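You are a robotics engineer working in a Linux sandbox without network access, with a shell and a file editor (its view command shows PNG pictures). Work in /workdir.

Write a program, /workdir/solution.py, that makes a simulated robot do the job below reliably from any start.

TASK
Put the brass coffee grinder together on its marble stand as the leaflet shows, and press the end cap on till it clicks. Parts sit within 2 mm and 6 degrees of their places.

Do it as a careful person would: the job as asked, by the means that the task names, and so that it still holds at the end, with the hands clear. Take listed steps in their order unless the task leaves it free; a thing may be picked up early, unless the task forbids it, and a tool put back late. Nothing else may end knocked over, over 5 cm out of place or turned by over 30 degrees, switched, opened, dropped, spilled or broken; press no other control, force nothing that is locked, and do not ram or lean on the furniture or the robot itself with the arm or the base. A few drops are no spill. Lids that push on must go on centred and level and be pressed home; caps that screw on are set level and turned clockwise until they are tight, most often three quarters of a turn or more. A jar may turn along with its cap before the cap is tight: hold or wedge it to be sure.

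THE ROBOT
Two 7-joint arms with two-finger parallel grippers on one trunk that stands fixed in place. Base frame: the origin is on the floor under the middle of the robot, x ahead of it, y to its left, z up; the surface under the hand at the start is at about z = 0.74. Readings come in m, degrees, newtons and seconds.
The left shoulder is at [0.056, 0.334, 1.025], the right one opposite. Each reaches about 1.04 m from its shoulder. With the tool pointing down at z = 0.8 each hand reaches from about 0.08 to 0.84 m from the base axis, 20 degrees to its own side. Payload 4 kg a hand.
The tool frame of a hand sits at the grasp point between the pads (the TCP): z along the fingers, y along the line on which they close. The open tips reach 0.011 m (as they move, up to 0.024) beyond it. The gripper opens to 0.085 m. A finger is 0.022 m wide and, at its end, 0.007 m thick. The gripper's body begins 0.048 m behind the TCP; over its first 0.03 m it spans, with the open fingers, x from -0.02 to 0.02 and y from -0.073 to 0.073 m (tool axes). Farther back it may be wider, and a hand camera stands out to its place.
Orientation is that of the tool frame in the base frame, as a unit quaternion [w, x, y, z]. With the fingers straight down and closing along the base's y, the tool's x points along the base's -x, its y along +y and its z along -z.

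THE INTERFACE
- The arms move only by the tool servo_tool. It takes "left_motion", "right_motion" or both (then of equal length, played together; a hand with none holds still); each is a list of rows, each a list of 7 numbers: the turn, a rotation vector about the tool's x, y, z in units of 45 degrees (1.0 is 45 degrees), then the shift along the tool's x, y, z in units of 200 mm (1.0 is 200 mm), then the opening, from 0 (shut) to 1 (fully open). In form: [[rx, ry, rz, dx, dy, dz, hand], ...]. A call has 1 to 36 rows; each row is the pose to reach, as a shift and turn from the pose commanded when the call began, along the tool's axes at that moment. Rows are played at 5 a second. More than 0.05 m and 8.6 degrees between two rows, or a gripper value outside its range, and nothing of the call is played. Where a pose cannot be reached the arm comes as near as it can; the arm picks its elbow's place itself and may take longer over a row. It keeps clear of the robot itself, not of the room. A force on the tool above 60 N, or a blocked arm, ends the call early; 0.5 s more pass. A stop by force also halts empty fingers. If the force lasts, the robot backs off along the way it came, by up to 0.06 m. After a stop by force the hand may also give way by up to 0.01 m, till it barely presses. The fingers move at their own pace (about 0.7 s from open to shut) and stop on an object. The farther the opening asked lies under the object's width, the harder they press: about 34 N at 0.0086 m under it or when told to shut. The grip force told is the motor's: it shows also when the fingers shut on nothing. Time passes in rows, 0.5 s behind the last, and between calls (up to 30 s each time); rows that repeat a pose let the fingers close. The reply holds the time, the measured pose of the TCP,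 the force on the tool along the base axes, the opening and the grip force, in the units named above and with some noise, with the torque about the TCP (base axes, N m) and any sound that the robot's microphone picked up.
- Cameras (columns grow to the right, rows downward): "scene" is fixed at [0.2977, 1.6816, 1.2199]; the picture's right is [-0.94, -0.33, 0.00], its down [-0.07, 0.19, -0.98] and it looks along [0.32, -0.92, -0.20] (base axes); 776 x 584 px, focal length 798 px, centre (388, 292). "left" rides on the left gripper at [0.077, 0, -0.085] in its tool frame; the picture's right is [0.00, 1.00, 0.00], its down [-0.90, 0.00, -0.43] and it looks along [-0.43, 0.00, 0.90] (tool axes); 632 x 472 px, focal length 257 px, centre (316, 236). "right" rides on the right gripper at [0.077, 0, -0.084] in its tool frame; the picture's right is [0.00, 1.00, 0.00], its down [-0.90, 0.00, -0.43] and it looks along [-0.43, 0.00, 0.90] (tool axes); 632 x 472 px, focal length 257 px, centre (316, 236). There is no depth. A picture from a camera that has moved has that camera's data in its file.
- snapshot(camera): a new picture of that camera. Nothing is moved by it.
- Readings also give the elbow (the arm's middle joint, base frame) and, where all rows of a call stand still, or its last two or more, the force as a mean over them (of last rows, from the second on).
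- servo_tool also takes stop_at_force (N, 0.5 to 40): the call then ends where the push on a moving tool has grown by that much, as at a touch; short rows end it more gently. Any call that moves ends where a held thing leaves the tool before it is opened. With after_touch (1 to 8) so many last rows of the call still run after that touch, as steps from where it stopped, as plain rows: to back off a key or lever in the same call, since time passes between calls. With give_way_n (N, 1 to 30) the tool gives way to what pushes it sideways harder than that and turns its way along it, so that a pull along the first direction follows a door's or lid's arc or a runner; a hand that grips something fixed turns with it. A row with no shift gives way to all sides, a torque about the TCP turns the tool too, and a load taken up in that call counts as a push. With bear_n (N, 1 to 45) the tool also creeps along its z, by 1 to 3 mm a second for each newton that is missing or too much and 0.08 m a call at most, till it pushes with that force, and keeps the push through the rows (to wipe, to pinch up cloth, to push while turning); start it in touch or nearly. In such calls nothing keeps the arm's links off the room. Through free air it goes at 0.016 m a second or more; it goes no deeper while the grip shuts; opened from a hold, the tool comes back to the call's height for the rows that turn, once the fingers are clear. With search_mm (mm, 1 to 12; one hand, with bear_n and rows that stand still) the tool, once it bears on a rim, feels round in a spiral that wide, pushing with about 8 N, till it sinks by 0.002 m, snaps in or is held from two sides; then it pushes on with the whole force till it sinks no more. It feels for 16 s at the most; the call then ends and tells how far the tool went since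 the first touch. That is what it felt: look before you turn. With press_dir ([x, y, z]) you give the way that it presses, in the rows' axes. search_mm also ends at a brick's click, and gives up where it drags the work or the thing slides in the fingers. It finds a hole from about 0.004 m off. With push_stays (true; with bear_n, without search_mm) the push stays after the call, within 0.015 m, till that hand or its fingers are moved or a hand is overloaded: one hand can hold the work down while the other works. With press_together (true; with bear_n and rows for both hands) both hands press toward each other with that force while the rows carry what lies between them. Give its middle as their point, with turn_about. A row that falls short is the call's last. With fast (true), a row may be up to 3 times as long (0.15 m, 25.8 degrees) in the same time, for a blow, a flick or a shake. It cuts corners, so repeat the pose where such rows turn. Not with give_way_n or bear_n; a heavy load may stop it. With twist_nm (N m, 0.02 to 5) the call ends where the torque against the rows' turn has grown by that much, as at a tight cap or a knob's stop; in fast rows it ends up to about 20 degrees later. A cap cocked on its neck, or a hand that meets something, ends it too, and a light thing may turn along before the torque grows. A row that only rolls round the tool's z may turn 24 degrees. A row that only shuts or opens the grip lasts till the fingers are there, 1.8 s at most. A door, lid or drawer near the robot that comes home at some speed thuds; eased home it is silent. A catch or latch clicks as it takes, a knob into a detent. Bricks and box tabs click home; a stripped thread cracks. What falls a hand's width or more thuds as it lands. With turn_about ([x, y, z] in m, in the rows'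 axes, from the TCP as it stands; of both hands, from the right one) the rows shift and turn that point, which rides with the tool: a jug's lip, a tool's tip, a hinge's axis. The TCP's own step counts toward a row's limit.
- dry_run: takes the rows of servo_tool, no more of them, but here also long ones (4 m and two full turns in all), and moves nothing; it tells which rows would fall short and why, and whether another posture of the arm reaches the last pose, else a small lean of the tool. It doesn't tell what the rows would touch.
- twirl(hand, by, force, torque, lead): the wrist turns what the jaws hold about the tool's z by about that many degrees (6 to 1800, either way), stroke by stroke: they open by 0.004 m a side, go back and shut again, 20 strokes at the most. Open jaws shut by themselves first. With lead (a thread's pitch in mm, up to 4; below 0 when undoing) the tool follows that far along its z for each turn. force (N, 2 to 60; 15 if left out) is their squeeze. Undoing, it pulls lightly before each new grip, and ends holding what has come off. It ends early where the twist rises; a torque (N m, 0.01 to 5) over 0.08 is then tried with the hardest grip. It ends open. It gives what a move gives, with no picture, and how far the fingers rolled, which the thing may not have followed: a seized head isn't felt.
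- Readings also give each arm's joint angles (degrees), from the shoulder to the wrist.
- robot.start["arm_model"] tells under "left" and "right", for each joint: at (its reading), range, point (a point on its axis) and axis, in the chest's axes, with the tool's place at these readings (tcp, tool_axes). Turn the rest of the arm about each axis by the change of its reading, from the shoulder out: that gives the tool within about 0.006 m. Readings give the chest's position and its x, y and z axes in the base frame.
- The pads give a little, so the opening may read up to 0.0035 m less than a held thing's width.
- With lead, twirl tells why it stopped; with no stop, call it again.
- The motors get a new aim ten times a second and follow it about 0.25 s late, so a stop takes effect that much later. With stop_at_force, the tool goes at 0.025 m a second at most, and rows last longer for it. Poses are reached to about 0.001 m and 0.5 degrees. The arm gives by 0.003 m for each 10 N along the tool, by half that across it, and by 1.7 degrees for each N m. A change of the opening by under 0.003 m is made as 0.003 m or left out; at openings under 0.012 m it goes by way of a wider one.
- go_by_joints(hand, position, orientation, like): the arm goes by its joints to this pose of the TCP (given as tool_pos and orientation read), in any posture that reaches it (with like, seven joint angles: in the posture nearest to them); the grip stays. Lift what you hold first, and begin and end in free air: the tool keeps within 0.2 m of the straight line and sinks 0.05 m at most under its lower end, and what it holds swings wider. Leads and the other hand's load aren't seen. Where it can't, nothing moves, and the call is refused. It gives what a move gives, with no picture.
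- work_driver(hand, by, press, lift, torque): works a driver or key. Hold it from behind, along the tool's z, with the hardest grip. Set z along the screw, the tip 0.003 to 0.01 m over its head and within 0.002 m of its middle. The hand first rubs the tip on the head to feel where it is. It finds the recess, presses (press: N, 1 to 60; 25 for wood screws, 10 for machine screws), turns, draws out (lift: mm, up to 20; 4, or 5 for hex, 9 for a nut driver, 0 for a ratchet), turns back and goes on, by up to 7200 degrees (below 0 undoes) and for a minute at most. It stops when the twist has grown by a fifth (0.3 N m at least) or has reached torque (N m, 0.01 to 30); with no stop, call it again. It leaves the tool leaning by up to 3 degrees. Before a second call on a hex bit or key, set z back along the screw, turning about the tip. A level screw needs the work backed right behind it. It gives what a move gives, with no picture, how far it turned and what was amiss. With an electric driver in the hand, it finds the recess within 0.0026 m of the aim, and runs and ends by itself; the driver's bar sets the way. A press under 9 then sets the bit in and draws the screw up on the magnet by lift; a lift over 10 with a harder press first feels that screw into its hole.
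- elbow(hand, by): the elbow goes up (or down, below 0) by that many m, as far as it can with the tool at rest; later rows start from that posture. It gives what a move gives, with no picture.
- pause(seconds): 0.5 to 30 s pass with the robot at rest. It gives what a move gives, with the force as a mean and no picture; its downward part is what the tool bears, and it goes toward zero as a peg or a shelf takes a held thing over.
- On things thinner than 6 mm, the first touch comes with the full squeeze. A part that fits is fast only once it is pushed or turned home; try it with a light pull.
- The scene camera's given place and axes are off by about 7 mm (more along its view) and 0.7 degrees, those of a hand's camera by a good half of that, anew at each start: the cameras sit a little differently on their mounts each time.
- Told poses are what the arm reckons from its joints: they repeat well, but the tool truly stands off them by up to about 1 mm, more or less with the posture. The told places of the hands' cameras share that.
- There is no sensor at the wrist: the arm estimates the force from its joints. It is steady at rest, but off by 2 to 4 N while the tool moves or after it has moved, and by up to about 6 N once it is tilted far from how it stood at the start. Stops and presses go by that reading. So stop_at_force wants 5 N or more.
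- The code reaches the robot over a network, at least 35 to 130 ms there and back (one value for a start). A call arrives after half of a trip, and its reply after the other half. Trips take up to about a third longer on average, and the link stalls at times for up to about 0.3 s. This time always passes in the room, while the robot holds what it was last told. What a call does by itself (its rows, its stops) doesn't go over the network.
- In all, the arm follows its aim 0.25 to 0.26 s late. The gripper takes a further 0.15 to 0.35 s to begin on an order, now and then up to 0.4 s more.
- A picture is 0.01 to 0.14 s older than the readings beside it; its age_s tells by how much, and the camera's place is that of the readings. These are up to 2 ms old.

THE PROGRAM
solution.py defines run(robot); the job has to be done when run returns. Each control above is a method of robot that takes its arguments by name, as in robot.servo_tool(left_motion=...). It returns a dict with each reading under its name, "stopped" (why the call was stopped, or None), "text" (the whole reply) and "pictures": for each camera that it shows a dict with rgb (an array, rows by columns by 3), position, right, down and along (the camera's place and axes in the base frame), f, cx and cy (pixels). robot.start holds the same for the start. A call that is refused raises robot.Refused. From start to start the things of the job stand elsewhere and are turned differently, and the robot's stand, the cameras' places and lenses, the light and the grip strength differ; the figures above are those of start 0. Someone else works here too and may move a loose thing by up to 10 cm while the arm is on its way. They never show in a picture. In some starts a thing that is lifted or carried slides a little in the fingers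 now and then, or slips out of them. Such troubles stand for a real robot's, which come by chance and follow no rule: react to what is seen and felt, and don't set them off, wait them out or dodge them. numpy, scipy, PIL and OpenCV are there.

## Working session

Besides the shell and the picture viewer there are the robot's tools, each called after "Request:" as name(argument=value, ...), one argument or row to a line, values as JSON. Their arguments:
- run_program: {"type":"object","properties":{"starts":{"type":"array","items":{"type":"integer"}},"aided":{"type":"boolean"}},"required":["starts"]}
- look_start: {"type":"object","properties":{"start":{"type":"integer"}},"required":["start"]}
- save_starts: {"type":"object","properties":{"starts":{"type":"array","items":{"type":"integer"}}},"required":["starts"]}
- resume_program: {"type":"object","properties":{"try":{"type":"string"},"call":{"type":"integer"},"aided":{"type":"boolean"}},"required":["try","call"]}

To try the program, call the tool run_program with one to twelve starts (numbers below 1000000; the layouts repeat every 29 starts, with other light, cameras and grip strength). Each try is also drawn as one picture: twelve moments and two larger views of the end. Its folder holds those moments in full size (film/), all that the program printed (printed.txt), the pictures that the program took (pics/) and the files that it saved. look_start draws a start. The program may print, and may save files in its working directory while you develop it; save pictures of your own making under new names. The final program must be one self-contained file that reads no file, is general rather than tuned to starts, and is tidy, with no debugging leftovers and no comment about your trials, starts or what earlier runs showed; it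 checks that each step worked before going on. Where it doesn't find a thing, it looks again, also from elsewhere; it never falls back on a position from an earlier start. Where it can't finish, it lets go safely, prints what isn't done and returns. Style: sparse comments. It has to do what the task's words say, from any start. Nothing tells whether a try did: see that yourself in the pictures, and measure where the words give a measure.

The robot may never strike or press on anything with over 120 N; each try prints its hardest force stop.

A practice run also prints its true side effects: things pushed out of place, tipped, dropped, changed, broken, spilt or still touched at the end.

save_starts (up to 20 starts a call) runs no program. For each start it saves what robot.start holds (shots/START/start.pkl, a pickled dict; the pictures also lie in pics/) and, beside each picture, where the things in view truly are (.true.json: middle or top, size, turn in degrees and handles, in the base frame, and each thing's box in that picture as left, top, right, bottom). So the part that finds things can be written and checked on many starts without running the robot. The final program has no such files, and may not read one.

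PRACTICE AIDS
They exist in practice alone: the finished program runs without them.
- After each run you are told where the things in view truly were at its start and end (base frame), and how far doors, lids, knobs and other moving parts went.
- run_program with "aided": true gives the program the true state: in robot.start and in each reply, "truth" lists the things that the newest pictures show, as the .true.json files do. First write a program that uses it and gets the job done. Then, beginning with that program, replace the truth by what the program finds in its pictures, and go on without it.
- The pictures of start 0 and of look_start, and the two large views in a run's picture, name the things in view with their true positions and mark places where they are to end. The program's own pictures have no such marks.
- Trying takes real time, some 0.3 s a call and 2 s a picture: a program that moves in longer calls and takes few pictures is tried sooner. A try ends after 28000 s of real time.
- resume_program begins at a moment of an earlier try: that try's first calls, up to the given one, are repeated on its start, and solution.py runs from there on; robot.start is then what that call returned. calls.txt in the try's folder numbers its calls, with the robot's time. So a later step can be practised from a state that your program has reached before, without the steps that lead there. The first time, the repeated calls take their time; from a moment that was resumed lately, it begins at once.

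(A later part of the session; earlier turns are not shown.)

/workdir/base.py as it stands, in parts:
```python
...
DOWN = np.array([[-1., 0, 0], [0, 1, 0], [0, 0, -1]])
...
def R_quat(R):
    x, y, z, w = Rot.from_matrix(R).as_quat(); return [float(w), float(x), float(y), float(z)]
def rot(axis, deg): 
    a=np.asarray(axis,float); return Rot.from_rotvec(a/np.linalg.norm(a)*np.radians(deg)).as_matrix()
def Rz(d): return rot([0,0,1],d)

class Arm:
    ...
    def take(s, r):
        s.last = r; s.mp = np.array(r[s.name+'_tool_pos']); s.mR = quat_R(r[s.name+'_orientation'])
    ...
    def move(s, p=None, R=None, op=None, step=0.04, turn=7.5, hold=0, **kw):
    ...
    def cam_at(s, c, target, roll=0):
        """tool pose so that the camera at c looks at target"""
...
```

View /workdir/runs/004_start1/film.png

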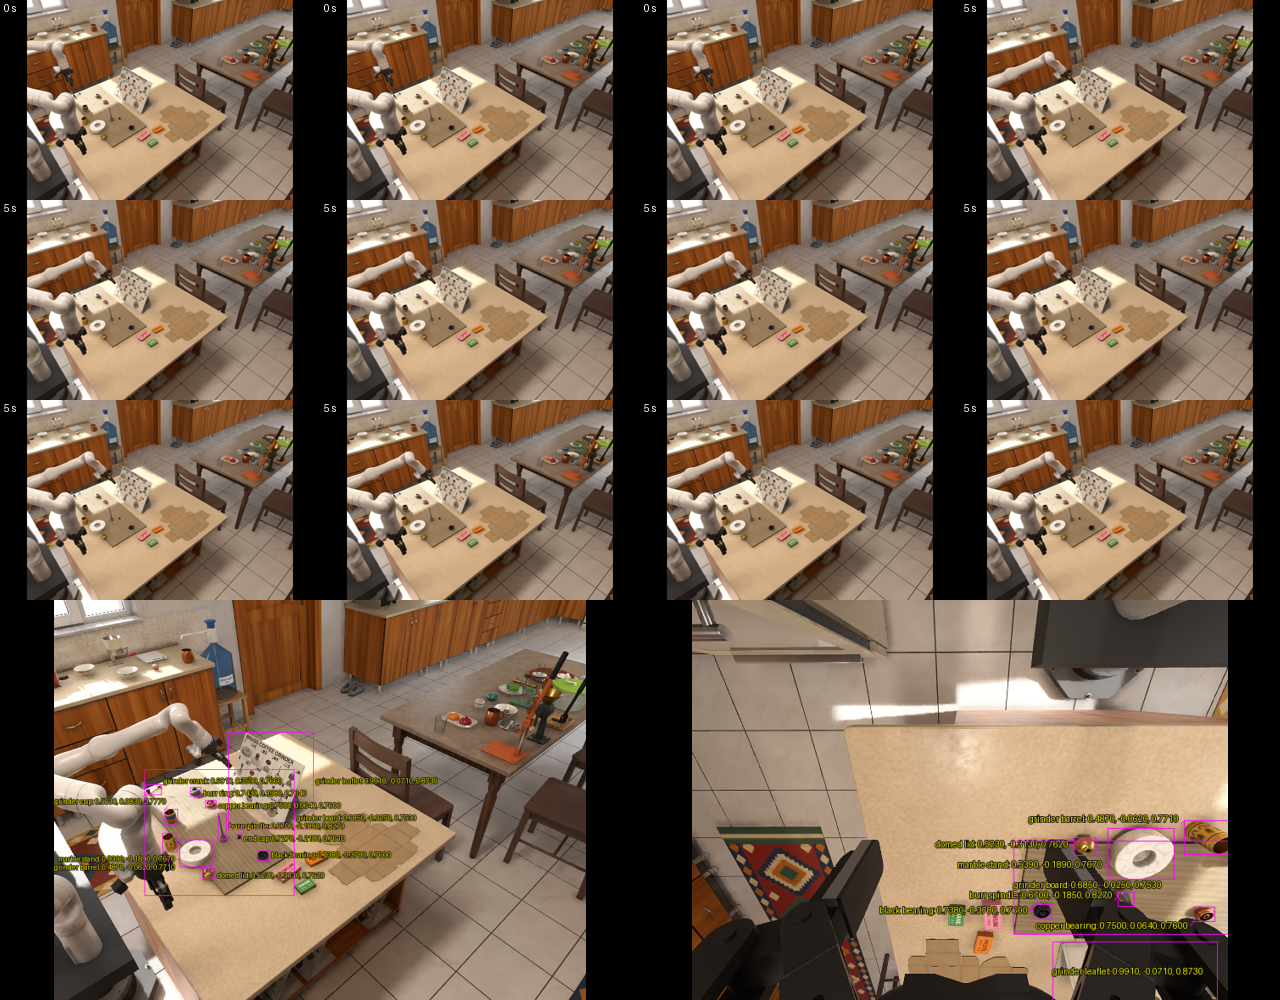

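```bash
cd /workdir; python3 -c "
from PIL import Image
im=Image.open('runs/004_start1/pics/007_left.png').rotate(180).resize((1580,1180),Image.LANCZOS); im.save('/tmp/a.png')"
```

```text
(no output)
```

View /tmp/a.png

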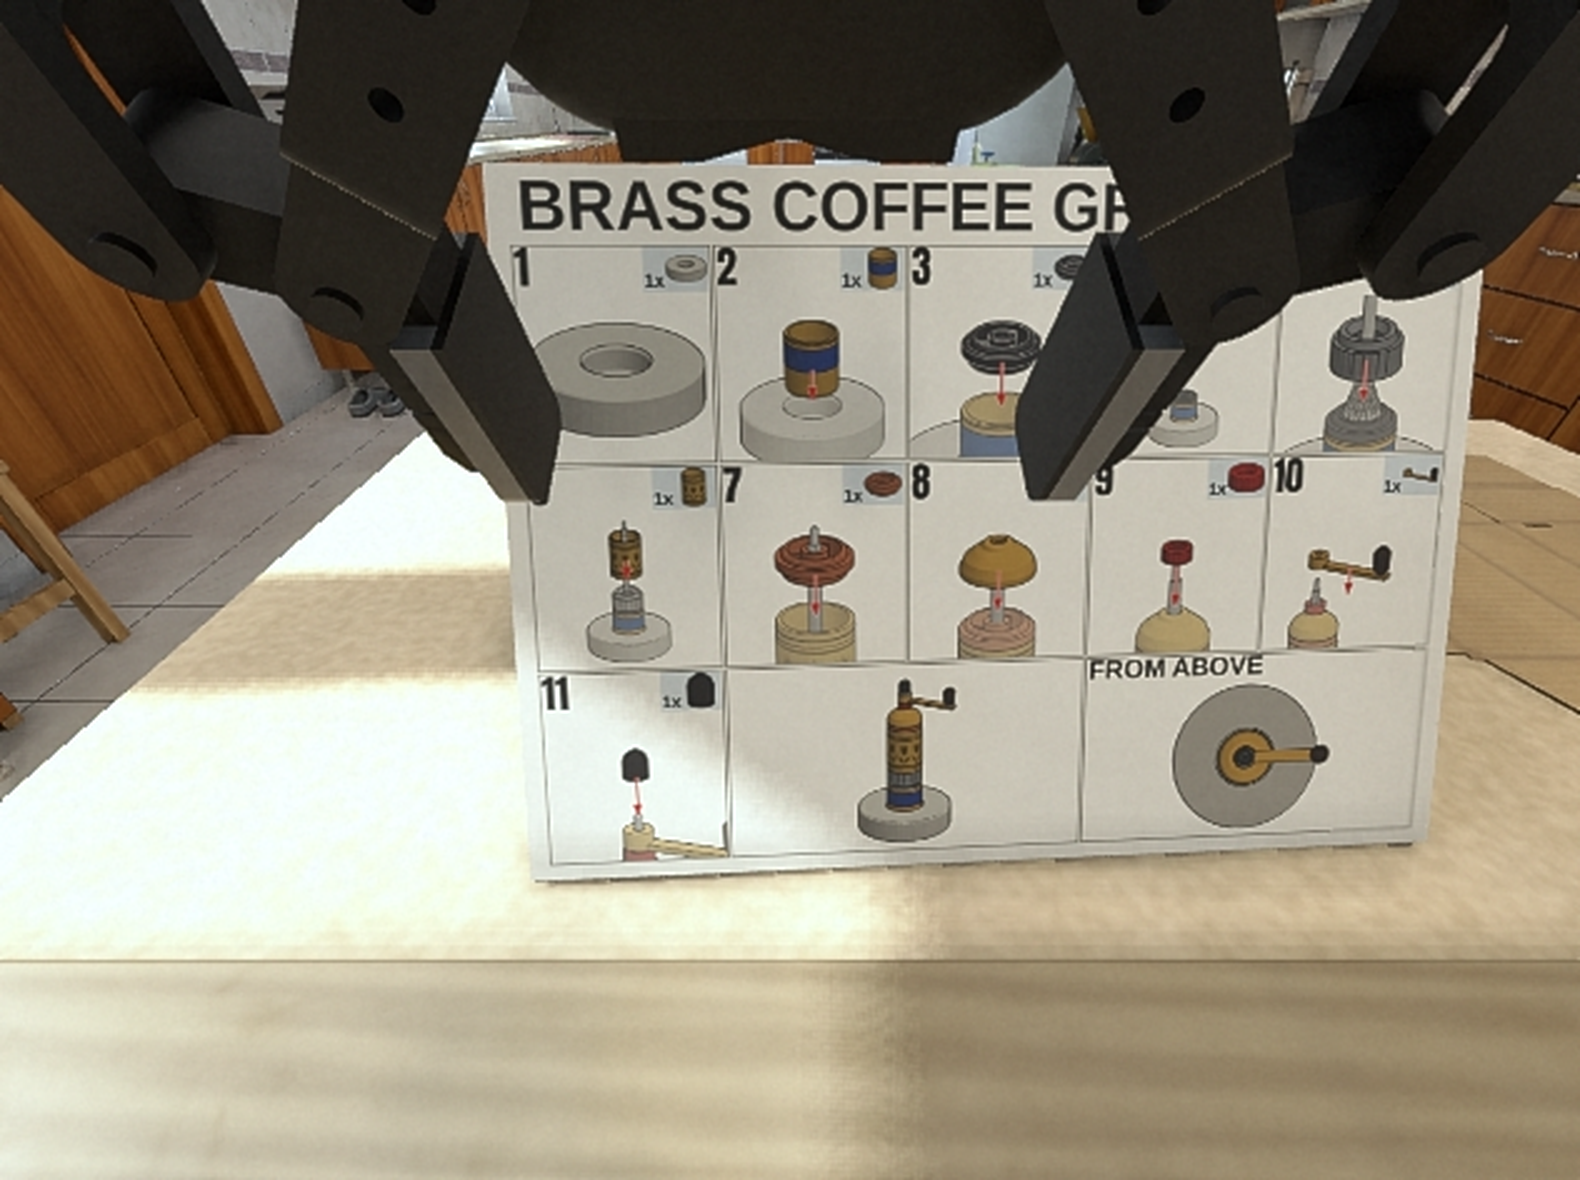

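```bash
cd /workdir; cat >> base.py <<'E'

def tr(r,name):
    for t in r['truth'] if isinstance(r['truth'],list) else r['truth']['things']:
        if t['name']==name: return t
def pose(heading, tilt, flip=False):
    """tool leaning: fingers point toward heading by tilt; camera below unless flip"""
    R = Rz(heading) @ rot([0,1,0],-tilt) @ DOWN
    return R @ Rz(180) if flip else R
E
cat > ex2.py <<'E'
def run(robot):
    L=Arm(robot,'left'); Rr=Arm(robot,'right')
    print(robot.start['truth'])
    T={t['name']:np.array(t['centre']) for t in robot.start['truth']}
    def snap(A,tag):
        r=robot.snapshot(camera=A.name); print(tag, r['text'])
    # look at each other
    Rr.move([0.45,-0.15,1.05],pose(0,0))
    p,R=L.cam_at(np.array([0.42,0.14,1.13]),[0.42,-0.15,1.14],180)
    print(p,R)
    r=L.move([0.45,0.2,1.1]); 
    r=robot.go_by_joints(hand='left',position=[float(v) for v in p],orientation=R_quat(R)); print(r['text']); L.take(r); L.p,L.R=p,R
    snap(L,'side')
    Rr.move(R=pose(90,0)); snap(L,'back'); Rr.move(R=pose(0,0))
    Rr.move(op=0,hold=4); snap(L,'closed'); snap(Rr,'closed'); Rr.move(op=0.5,hold=4); snap(Rr,'half'); Rr.move(op=1,hold=4)
    r=robot.go_by_joints(hand='left',position=[0.5,0.25,1.03],orientation=R_quat(DOWN),like=robot.start['left_joint angles']); L.take(r); L.p,L.R=np.array([0.5,0.25,1.03]),DOWN
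    for n,A in [('grinder cup',L),('copper bearing',L),('burr ring',L),('grinder crank',L),('red collar',L),('grinder barrel',Rr),('marble stand',Rr),('domed lid',Rr),('black bearing',Rr),('end cap',Rr),('burr spindle',Rr)]:
        t=tr(robot.start,n); top=t['foot_top_z'][1]
        c=np.array([T[n][0],T[n][1],top+0.02])
        if n=='end cap': c[2]=0.93
        A.move([A.p[0],A.p[1],0.96]); A.move([c[0]+0.03,c[1],0.96],pose(0,0)); A.move(c+[0.03,0,0]); snap(A,n)
        A.move([A.p[0],A.p[1],0.96])
        if n=='red collar': L.move([0.4,0.4,1.05])
E
cat base.py ex2.py > solution.py
```

```text
(no output)
```

Request:
run_program(
  starts=[1],
  aided=true,
)

```text
start 1: the program ran to its end; ended at 117 s after 70 calls; force stops 0; side effects: none; picture: runs/005_start1/film.png
truly, at the start (base frame, m): marble stand middle [0.539, -0.189, 0.767], turned 13.0 degrees; grinder cup middle [0.563, 0.083, 0.777], turned -125.0 degrees; black bearing middle [0.738, -0.378, 0.76], turned 66.0 degrees; burr spindle middle [0.67, -0.185, 0.827], turned -90.0 degrees; burr ring middle [0.743, 0.198, 0.764], turned 55.0 degrees; grinder barrel middle [0.487, -0.062, 0.771], turned -167.0 degrees; copper bearing middle [0.75, 0.064, 0.76], turned -154.0 degrees; domed lid middle [0.523, -0.313, 0.762], turned -47.0 degrees; red collar middle [0.453, 0.225, 0.744], turned -108.0 degrees; grinder crank middle [0.601, 0.359, 0.766], turned -160.0 degrees; end cap middle [0.727, -0.218, 0.761], turned 36.0 degrees; grinder board middle [0.685, -0.025, 0.753], turned -90.0 degrees
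truly, at the end (base frame, m): marble stand middle [0.539, -0.189, 0.767], turned 13.0 degrees; grinder cup middle [0.563, 0.083, 0.777], turned -125.0 degrees; black bearing middle [0.738, -0.378, 0.76], turned 66.0 degrees; burr spindle middle [0.67, -0.185, 0.827], turned -90.0 degrees; burr ring middle [0.743, 0.198, 0.764], turned 55.0 degrees; grinder barrel middle [0.487, -0.062, 0.771], turned -167.0 degrees; copper bearing middle [0.75, 0.064, 0.76], turned -154.0 degrees; domed lid middle [0.523, -0.313, 0.762], turned -47.0 degrees; red collar middle [0.453, 0.225, 0.744], turned -108.0 degrees; grinder crank middle [0.601, 0.359, 0.766], turned -160.0 degrees; end cap middle [0.727, -0.218, 0.761], turned 36.0 degrees; grinder board middle [0.685, -0.025, 0.753], turned -90.0 degrees; grinder leaflet middle [0.991, -0.071, 0.873], turned -87.0 degrees; turkish delight box middle [0.764, -0.51, 0.751], turned 6.0 degrees; fruit leather pack middle [0.895, -0.53, 0.749], turned -8.0 degrees
truly, parts that move: brown mailer left lid wing turns from 90 (shut) to 0 (open) degrees: 0 at the start, 0 to 0 on the way, 0 at the end; brown mailer left back ear turns from 90 (shut) to 0 (open) degrees: 0 at the start, 0 to 0 on the way, 0 at the end
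.752, 0.768]}, {'name': 'burr spindle', 'centre': [0.67, -0.185, 0.827], 'size': [0.026, 0.026, 0.148], 'yaw': -90.0, 'tilt': 0, 'foot_top_z': [0.753, 0.901]}, {'name': 'burr ring', 'centre': [0.743, 0.198, 0.764], 'size': [0.046, 0.046, 0.024], 'yaw': 55.0, 'tilt': 0, 'foot_top_z': [0.752, 0.776]}, {'name': 'grinder barrel', 'centre': [0.487, -0.062, 0.771], 'size': [0.046, 0.046, 0.062], 'yaw': -167.0, 'tilt': 0, 'foot_top_z': [0.74, 0.802]}, {'name': 'copper bearing', 'centre': [0.75, 0.064, 0.76], 'size': [0.046, 0.046, 0.016], 'yaw': -154.0, 'tilt': 0, 'foot_top_z': [0.752, 0.768]}, {'name': 'domed lid', 'centre': [0.523, -0.313, 0.762], 'size': [0.046, 0.046, 0.021], 'yaw': -47.0, 'tilt': 0, 'foot_top_z': [0.752, 0.773]}, {'name': 'red collar', 'centre': [0.453, 0.225, 0.744], 'size': [0.019, 0.019, 0.008], 'yaw': -108.0, 'tilt': 0, 'foot_top_z': [0.74, 0.748]}, {'name': 'grinder crank', 'centre': [0.601, 0.359, 0.766], 'size': [0.082, 0.018, 0.029], 'yaw': -160.0, 'tilt': 0, 'foot_top_z': [0.752, 0.781]}, {'name': 'end cap', 'centre': [0.727, -0.218, 0.761], 'size': [0.016, 0.016, 0.018], 'yaw': 36.0, 'tilt': 0, 'foot_top_z': [0.752, 0.77]}, {'name': 'grinder board', 'centre': [0.685, -0.025, 0.753], 'size': [0.83, 0.33, 0.027], 'yaw': -90.0, 'tilt': 0, 'foot_top_z': [0.74, 0.767]}]
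[0.42       0.03138687 1.16684004] [[-5.55111512e-17  1.00000000e+00 -1.11022302e-16]
 [ 3.97735131e-01 -5.55111512e-17 -9.17500281e-01]
 [-9.17500281e-01 -1.11022302e-16 -3.97735131e-01]]
clock: 19.8
left_tool_pos: [0.4197, 0.031, 1.1669]
left_orientation: [0.387, 0.592, 0.592, -0.386]
left_contact_force: [-0.1, -1.7, 1.1]
left_wrist_torque: [0.17, -0.01, 0.03]
left_grip_width: 0.0851
left_gripper_force: 0.0
left_joint angles: [-2.3, 11.4, -5.5, 106.4, -69.0, 76.2, -65.3]
left_elbow: [0.1421, 0.339, 1.437]
right_tool_pos: [0.4506, -0.1512, 1.0504]
right_orientation: [0.0, 0.0, 1.0, 0.0]
right_contact_force: [-1.8, -1.8, 1.0]
right_wrist_torque: [0.15, -0.24, 0.12]
right_grip_width: 0.0851
right_gripper_force: 0.0
right_joint angles: [72.8, 48.3, 103.4, 87.1, -47.9, 101.9, -156.0]
right_elbow: [0.167, -0.03, 1.2999]
chest position: [-0.0, -0.0, 1.0246]
chest axes: [[1.0, 0.0, 0.0], [0.0, 1.0, 0.0], [0.0, 0.0, 1.0]]
side taken
back taken
closed taken
closed taken
half taken
grinder cup taken
copper bearing taken
burr ring taken
grinder crank taken
red collar taken
grinder barrel taken
marble stand taken
domed lid taken
black bearing taken
end cap taken
burr spindle taken
```

```bash
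cd /workdir; ls runs/005_start1/pics/*.png; cat > mont.py <<'E'
import sys
from PIL import Image
def mont(files,out,cols=2,scale=1,crop=None,rot=0):
    ims=[Image.open(f).convert('RGB') if isinstance(f,str) else Image.fromarray(f) for f in files]
    if crop: ims=[i.crop(crop) for i in ims]
    ims=[i.rotate(rot).resize((int(i.width*scale),int(i.height*scale)),Image.BICUBIC) for i in ims]
    w=max(i.width for i in ims);h=max(i.height for i in ims)
    M=Image.new('RGB',(w*cols,h*((len(ims)+cols-1)//cols)))
    for k,i in enumerate(ims): M.paste(i,(k%cols*w,k//cols*h))
    M.save(out)
E
python3 -c "
from mont import *; import glob
f=sorted(glob.glob('runs/005_start1/pics/*.png'))[3:]
mont(f[:5],'/tmp/a.png',2,1.2)
mont(f[5:],'/tmp/b.png',4,2.0,(216,130,416,330))
"
```

```text
runs/005_start1/pics/000_left.png
runs/005_start1/pics/000_right.png
runs/005_start1/pics/000_scene.png
runs/005_start1/pics/006_left.png
runs/005_start1/pics/008_left.png
runs/005_start1/pics/012_left.png
runs/005_start1/pics/013_right.png
runs/005_start1/pics/016_right.png
runs/005_start1/pics/023_left.png
runs/005_start1/pics/029_left.png
runs/005_start1/pics/035_left.png
runs/005_start1/pics/042_left.png
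runs/005_start1/pics/048_left.png
runs/005_start1/pics/056_right.png
runs/005_start1/pics/062_right.png
runs/005_start1/pics/068_right.png
runs/005_start1/pics/074_right.png
runs/005_start1/pics/080_right.png
runs/005_start1/pics/085_right.png
```

View /tmp/a.png

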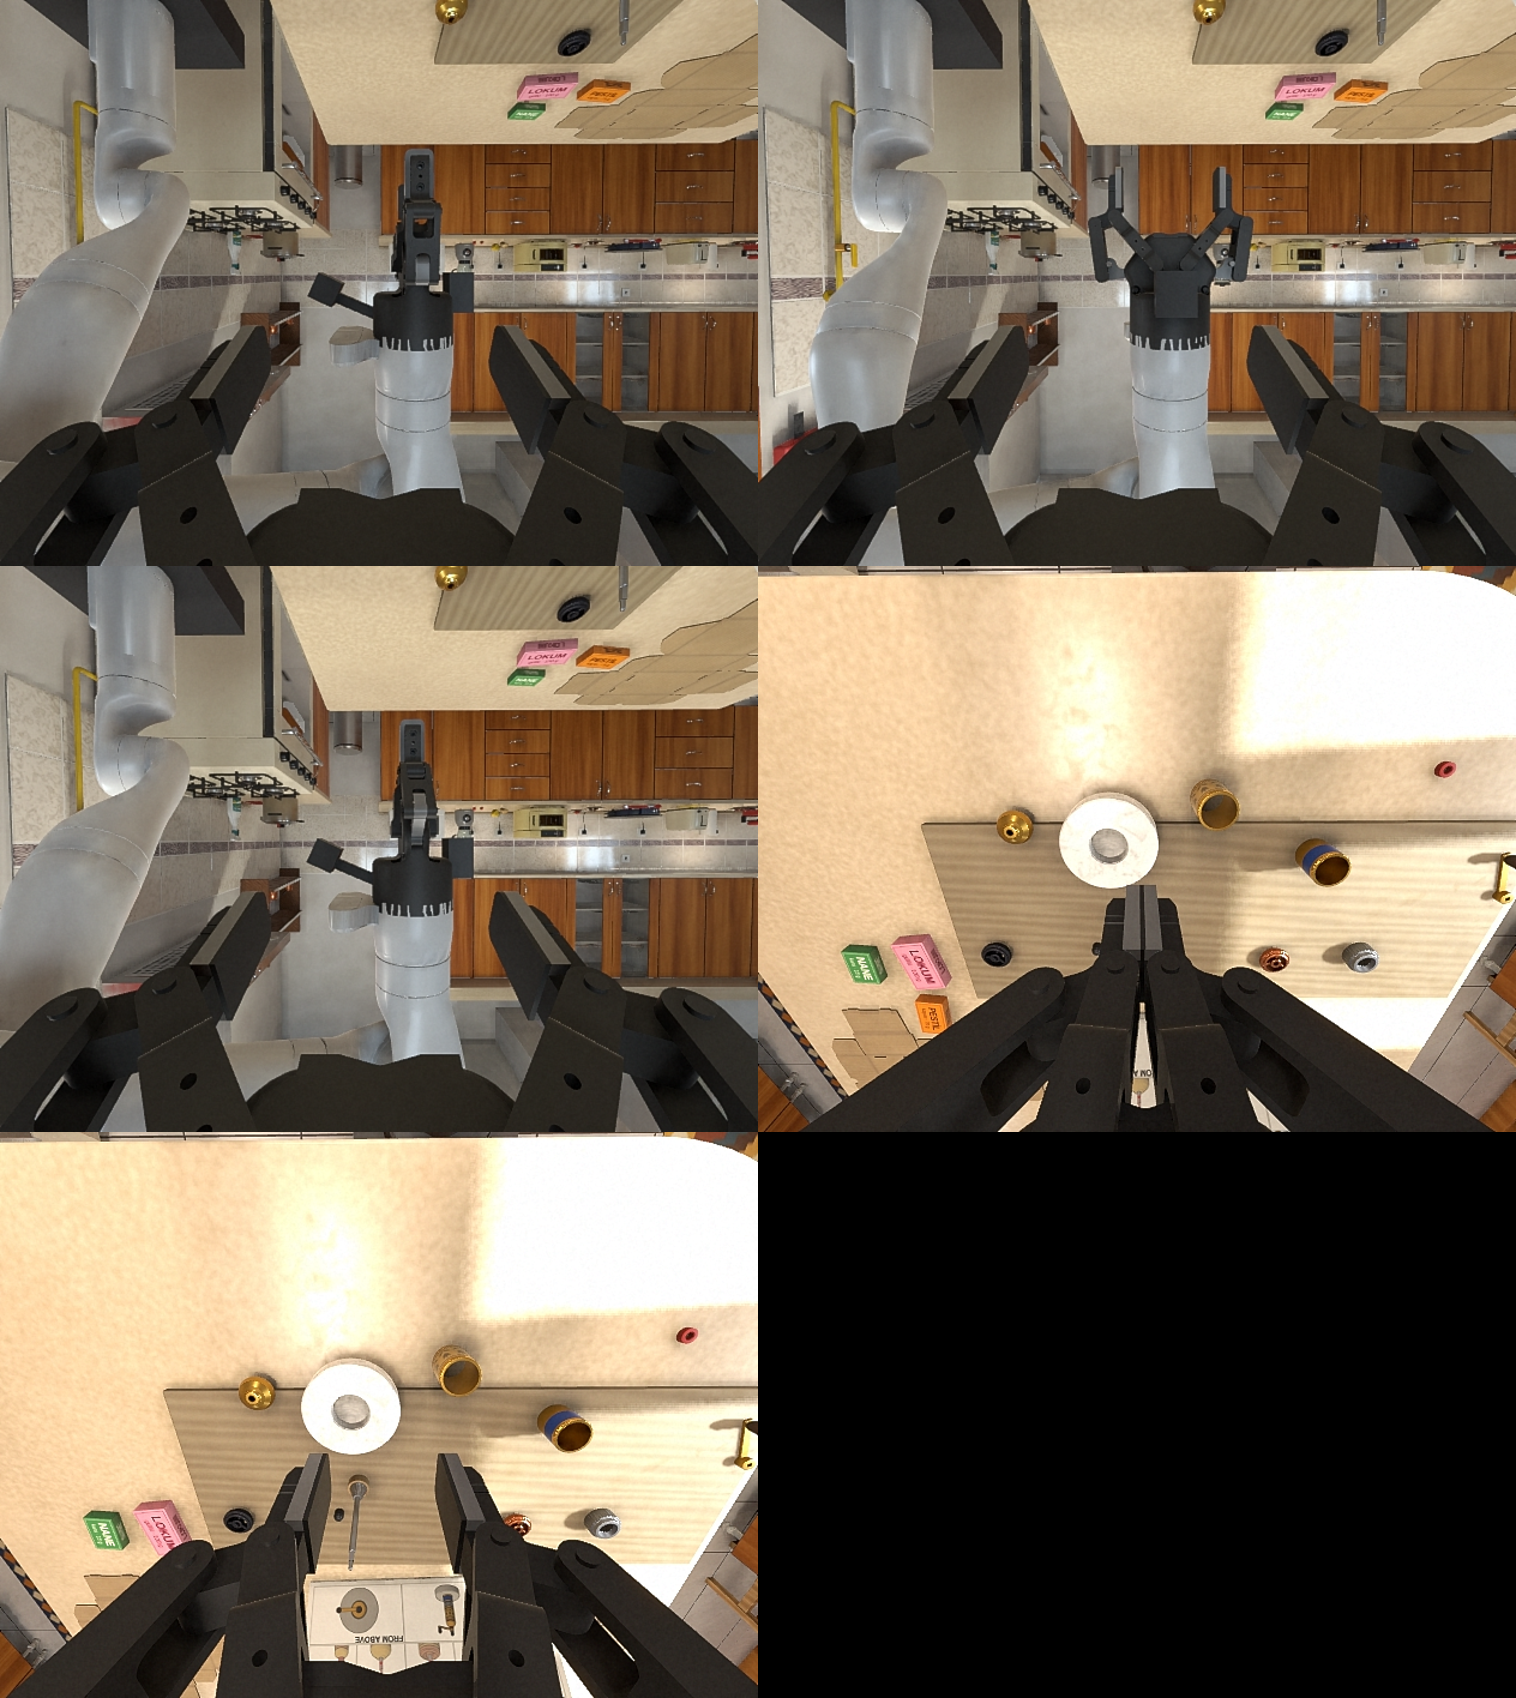

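View /tmp/b.png

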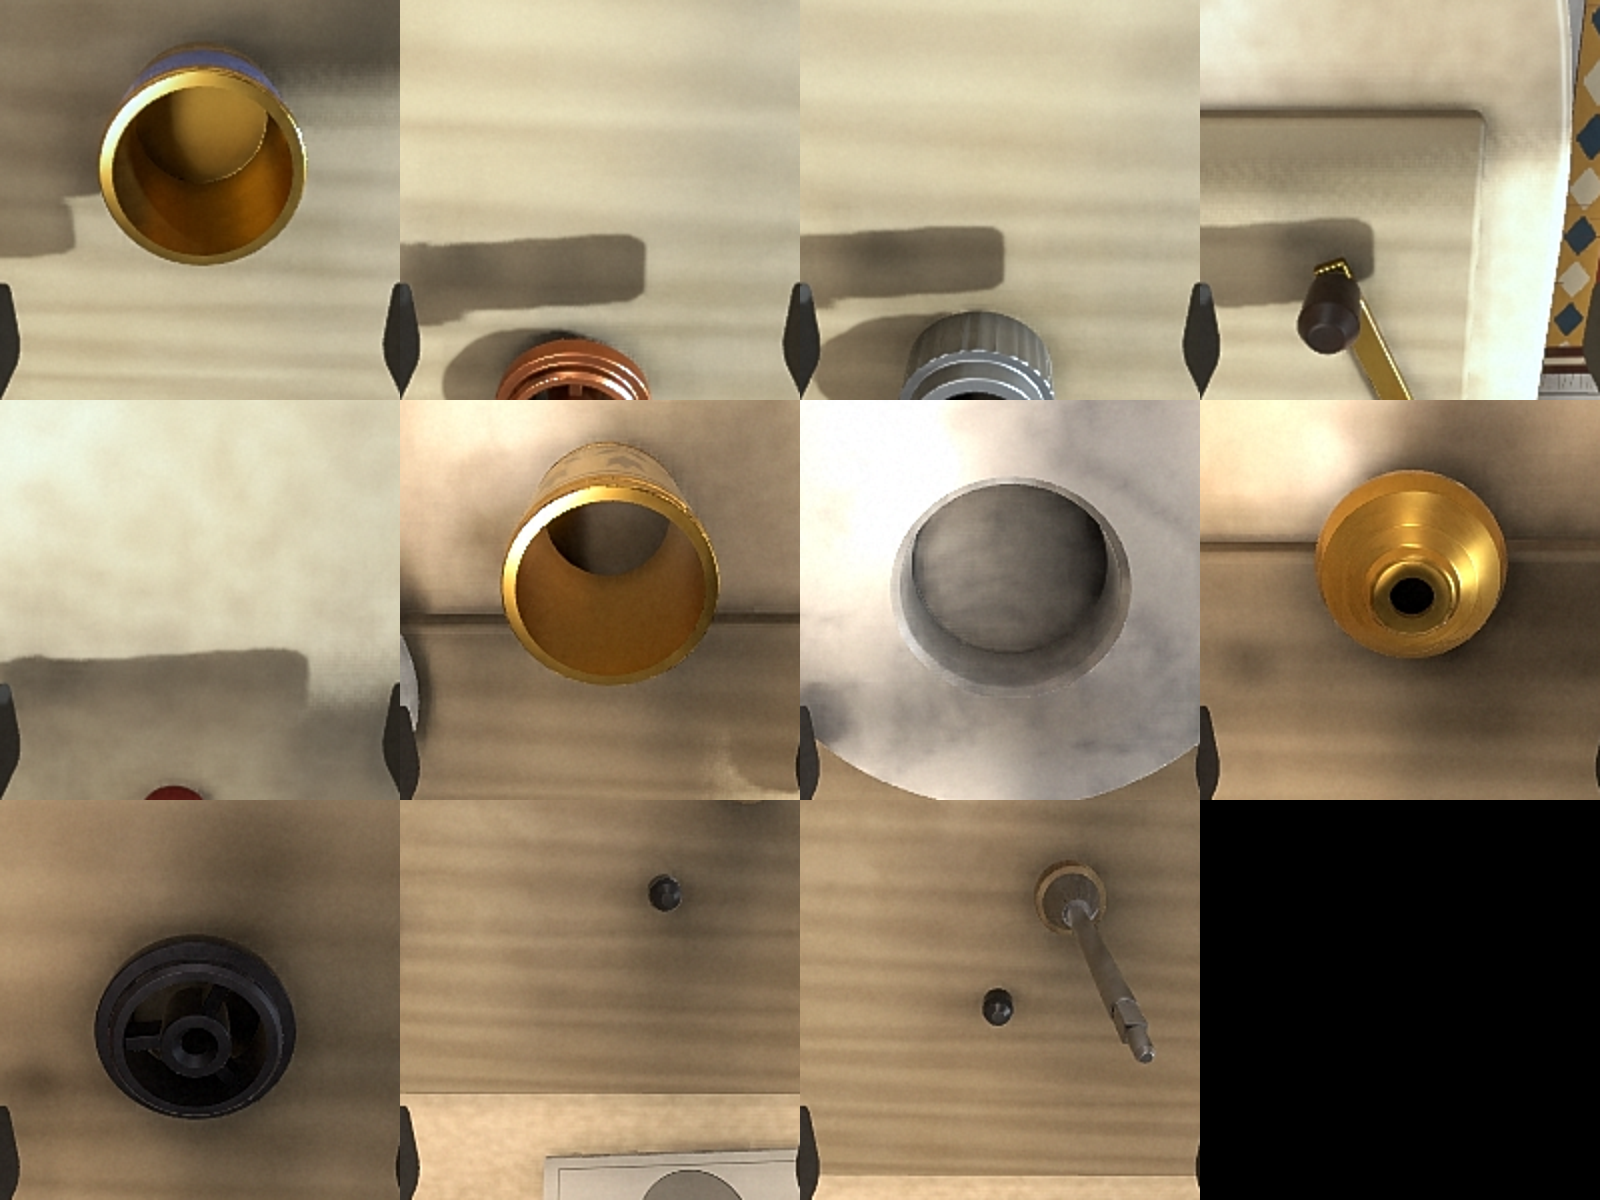

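```bash
cd /workdir; cat > meas.py <<'E'
import numpy as np, cv2, json
from base import *
def cam(f):
    j=json.load(open(f.replace('.png','.json'))); im=cv2.imread(f)
    return j,im
def proj(j,P):
    d=np.asarray(P)-np.array(j['position']); z=d@np.array(j['along'])
    return np.stack([j['cx']+j['f']*(d@np.array(j['right']))/z, j['cy']+j['f']*(d@np.array(j['down']))/z],-1)
def rect(f,o,ex,ey,xr,yr,s,grid=0.01,big=0.05):
    j,im=cam(f)
    xs=np.arange(xr[0],xr[1],1/s); ys=np.arange(yr[0],yr[1],1/s)
    X,Y=np.meshgrid(xs,ys); P=np.array(o)+X[...,None]*np.array(ex)+Y[...,None]*np.array(ey)
    uv=proj(j,P).astype(np.float32)-0.5
    out=cv2.remap(im,uv[...,0],uv[...,1],cv2.INTER_CUBIC)
    ov=out.copy()
    for x in np.arange(np.ceil(xr[0]/grid),xr[1]/grid):
        u=int((x*grid-xr[0])*s); cv2.line(ov,(u,0),(u,out.shape[0]),(0,255,0) if x else (0,0,255),1); cv2.putText(out,str(int(round(x*grid*1000))),(u,12),0,0.35,(0,0,255))
    for y in np.arange(np.ceil(yr[0]/grid),yr[1]/grid):
        v=int((y*grid-yr[0])*s); cv2.line(ov,(0,v),(out.shape[1],v),(0,255,0) if y else (0,0,255),1); cv2.putText(out,str(int(round(y*grid*1000))),(0,v),0,0.35,(0,0,255))
    return cv2.addWeighted(out,0.8,ov,0.2,0)
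E
python3 -c "
from meas import *
a=rect('runs/005_start1/pics/006_left.png',[0.4506,-0.1512,1.0504],[-1,0,0],[0,0,-1],(-0.08,0.12),(-0.22,0.04),4000)
b=rect('runs/005_start1/pics/008_left.png',[0.4506,-0.1512,1.0504],[-1,0,0],[0,0,-1],(-0.09,0.09),(-0.22,0.04),4000)
cv2.imwrite('/tmp/a.png',(255*(np.hstack([a,b])/255)**0.7).astype(np.uint8))"
```

```text
(no output)
```

View /tmp/a.png

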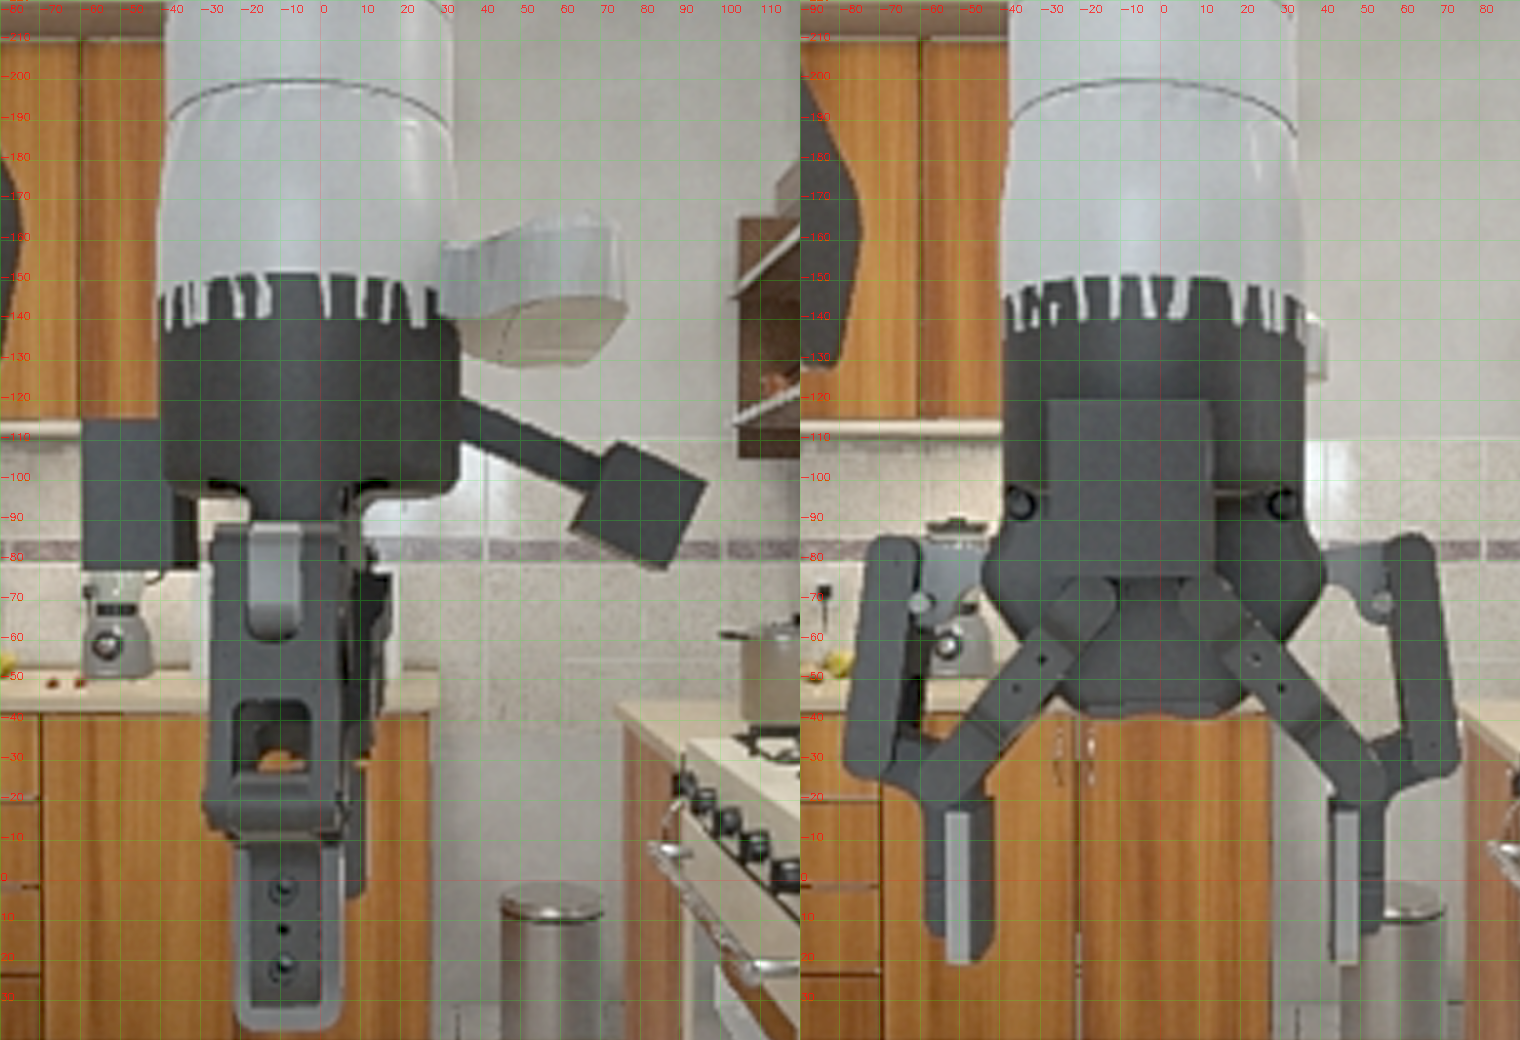

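```bash
cd /workdir; python3 -c "
from mont import *
import pickle
ims=[pickle.load(open(f'shots/{s}/start.pkl','rb'))['pictures']['right' if s%2 else 'left']['rgb'][100:380,80:560] for s in range(2,40,1)]
mont(ims[:20],'/tmp/a.png',4,0.83)
mont(ims[20:],'/tmp/b.png',4,0.83)
"
```

```text
(no output)
```

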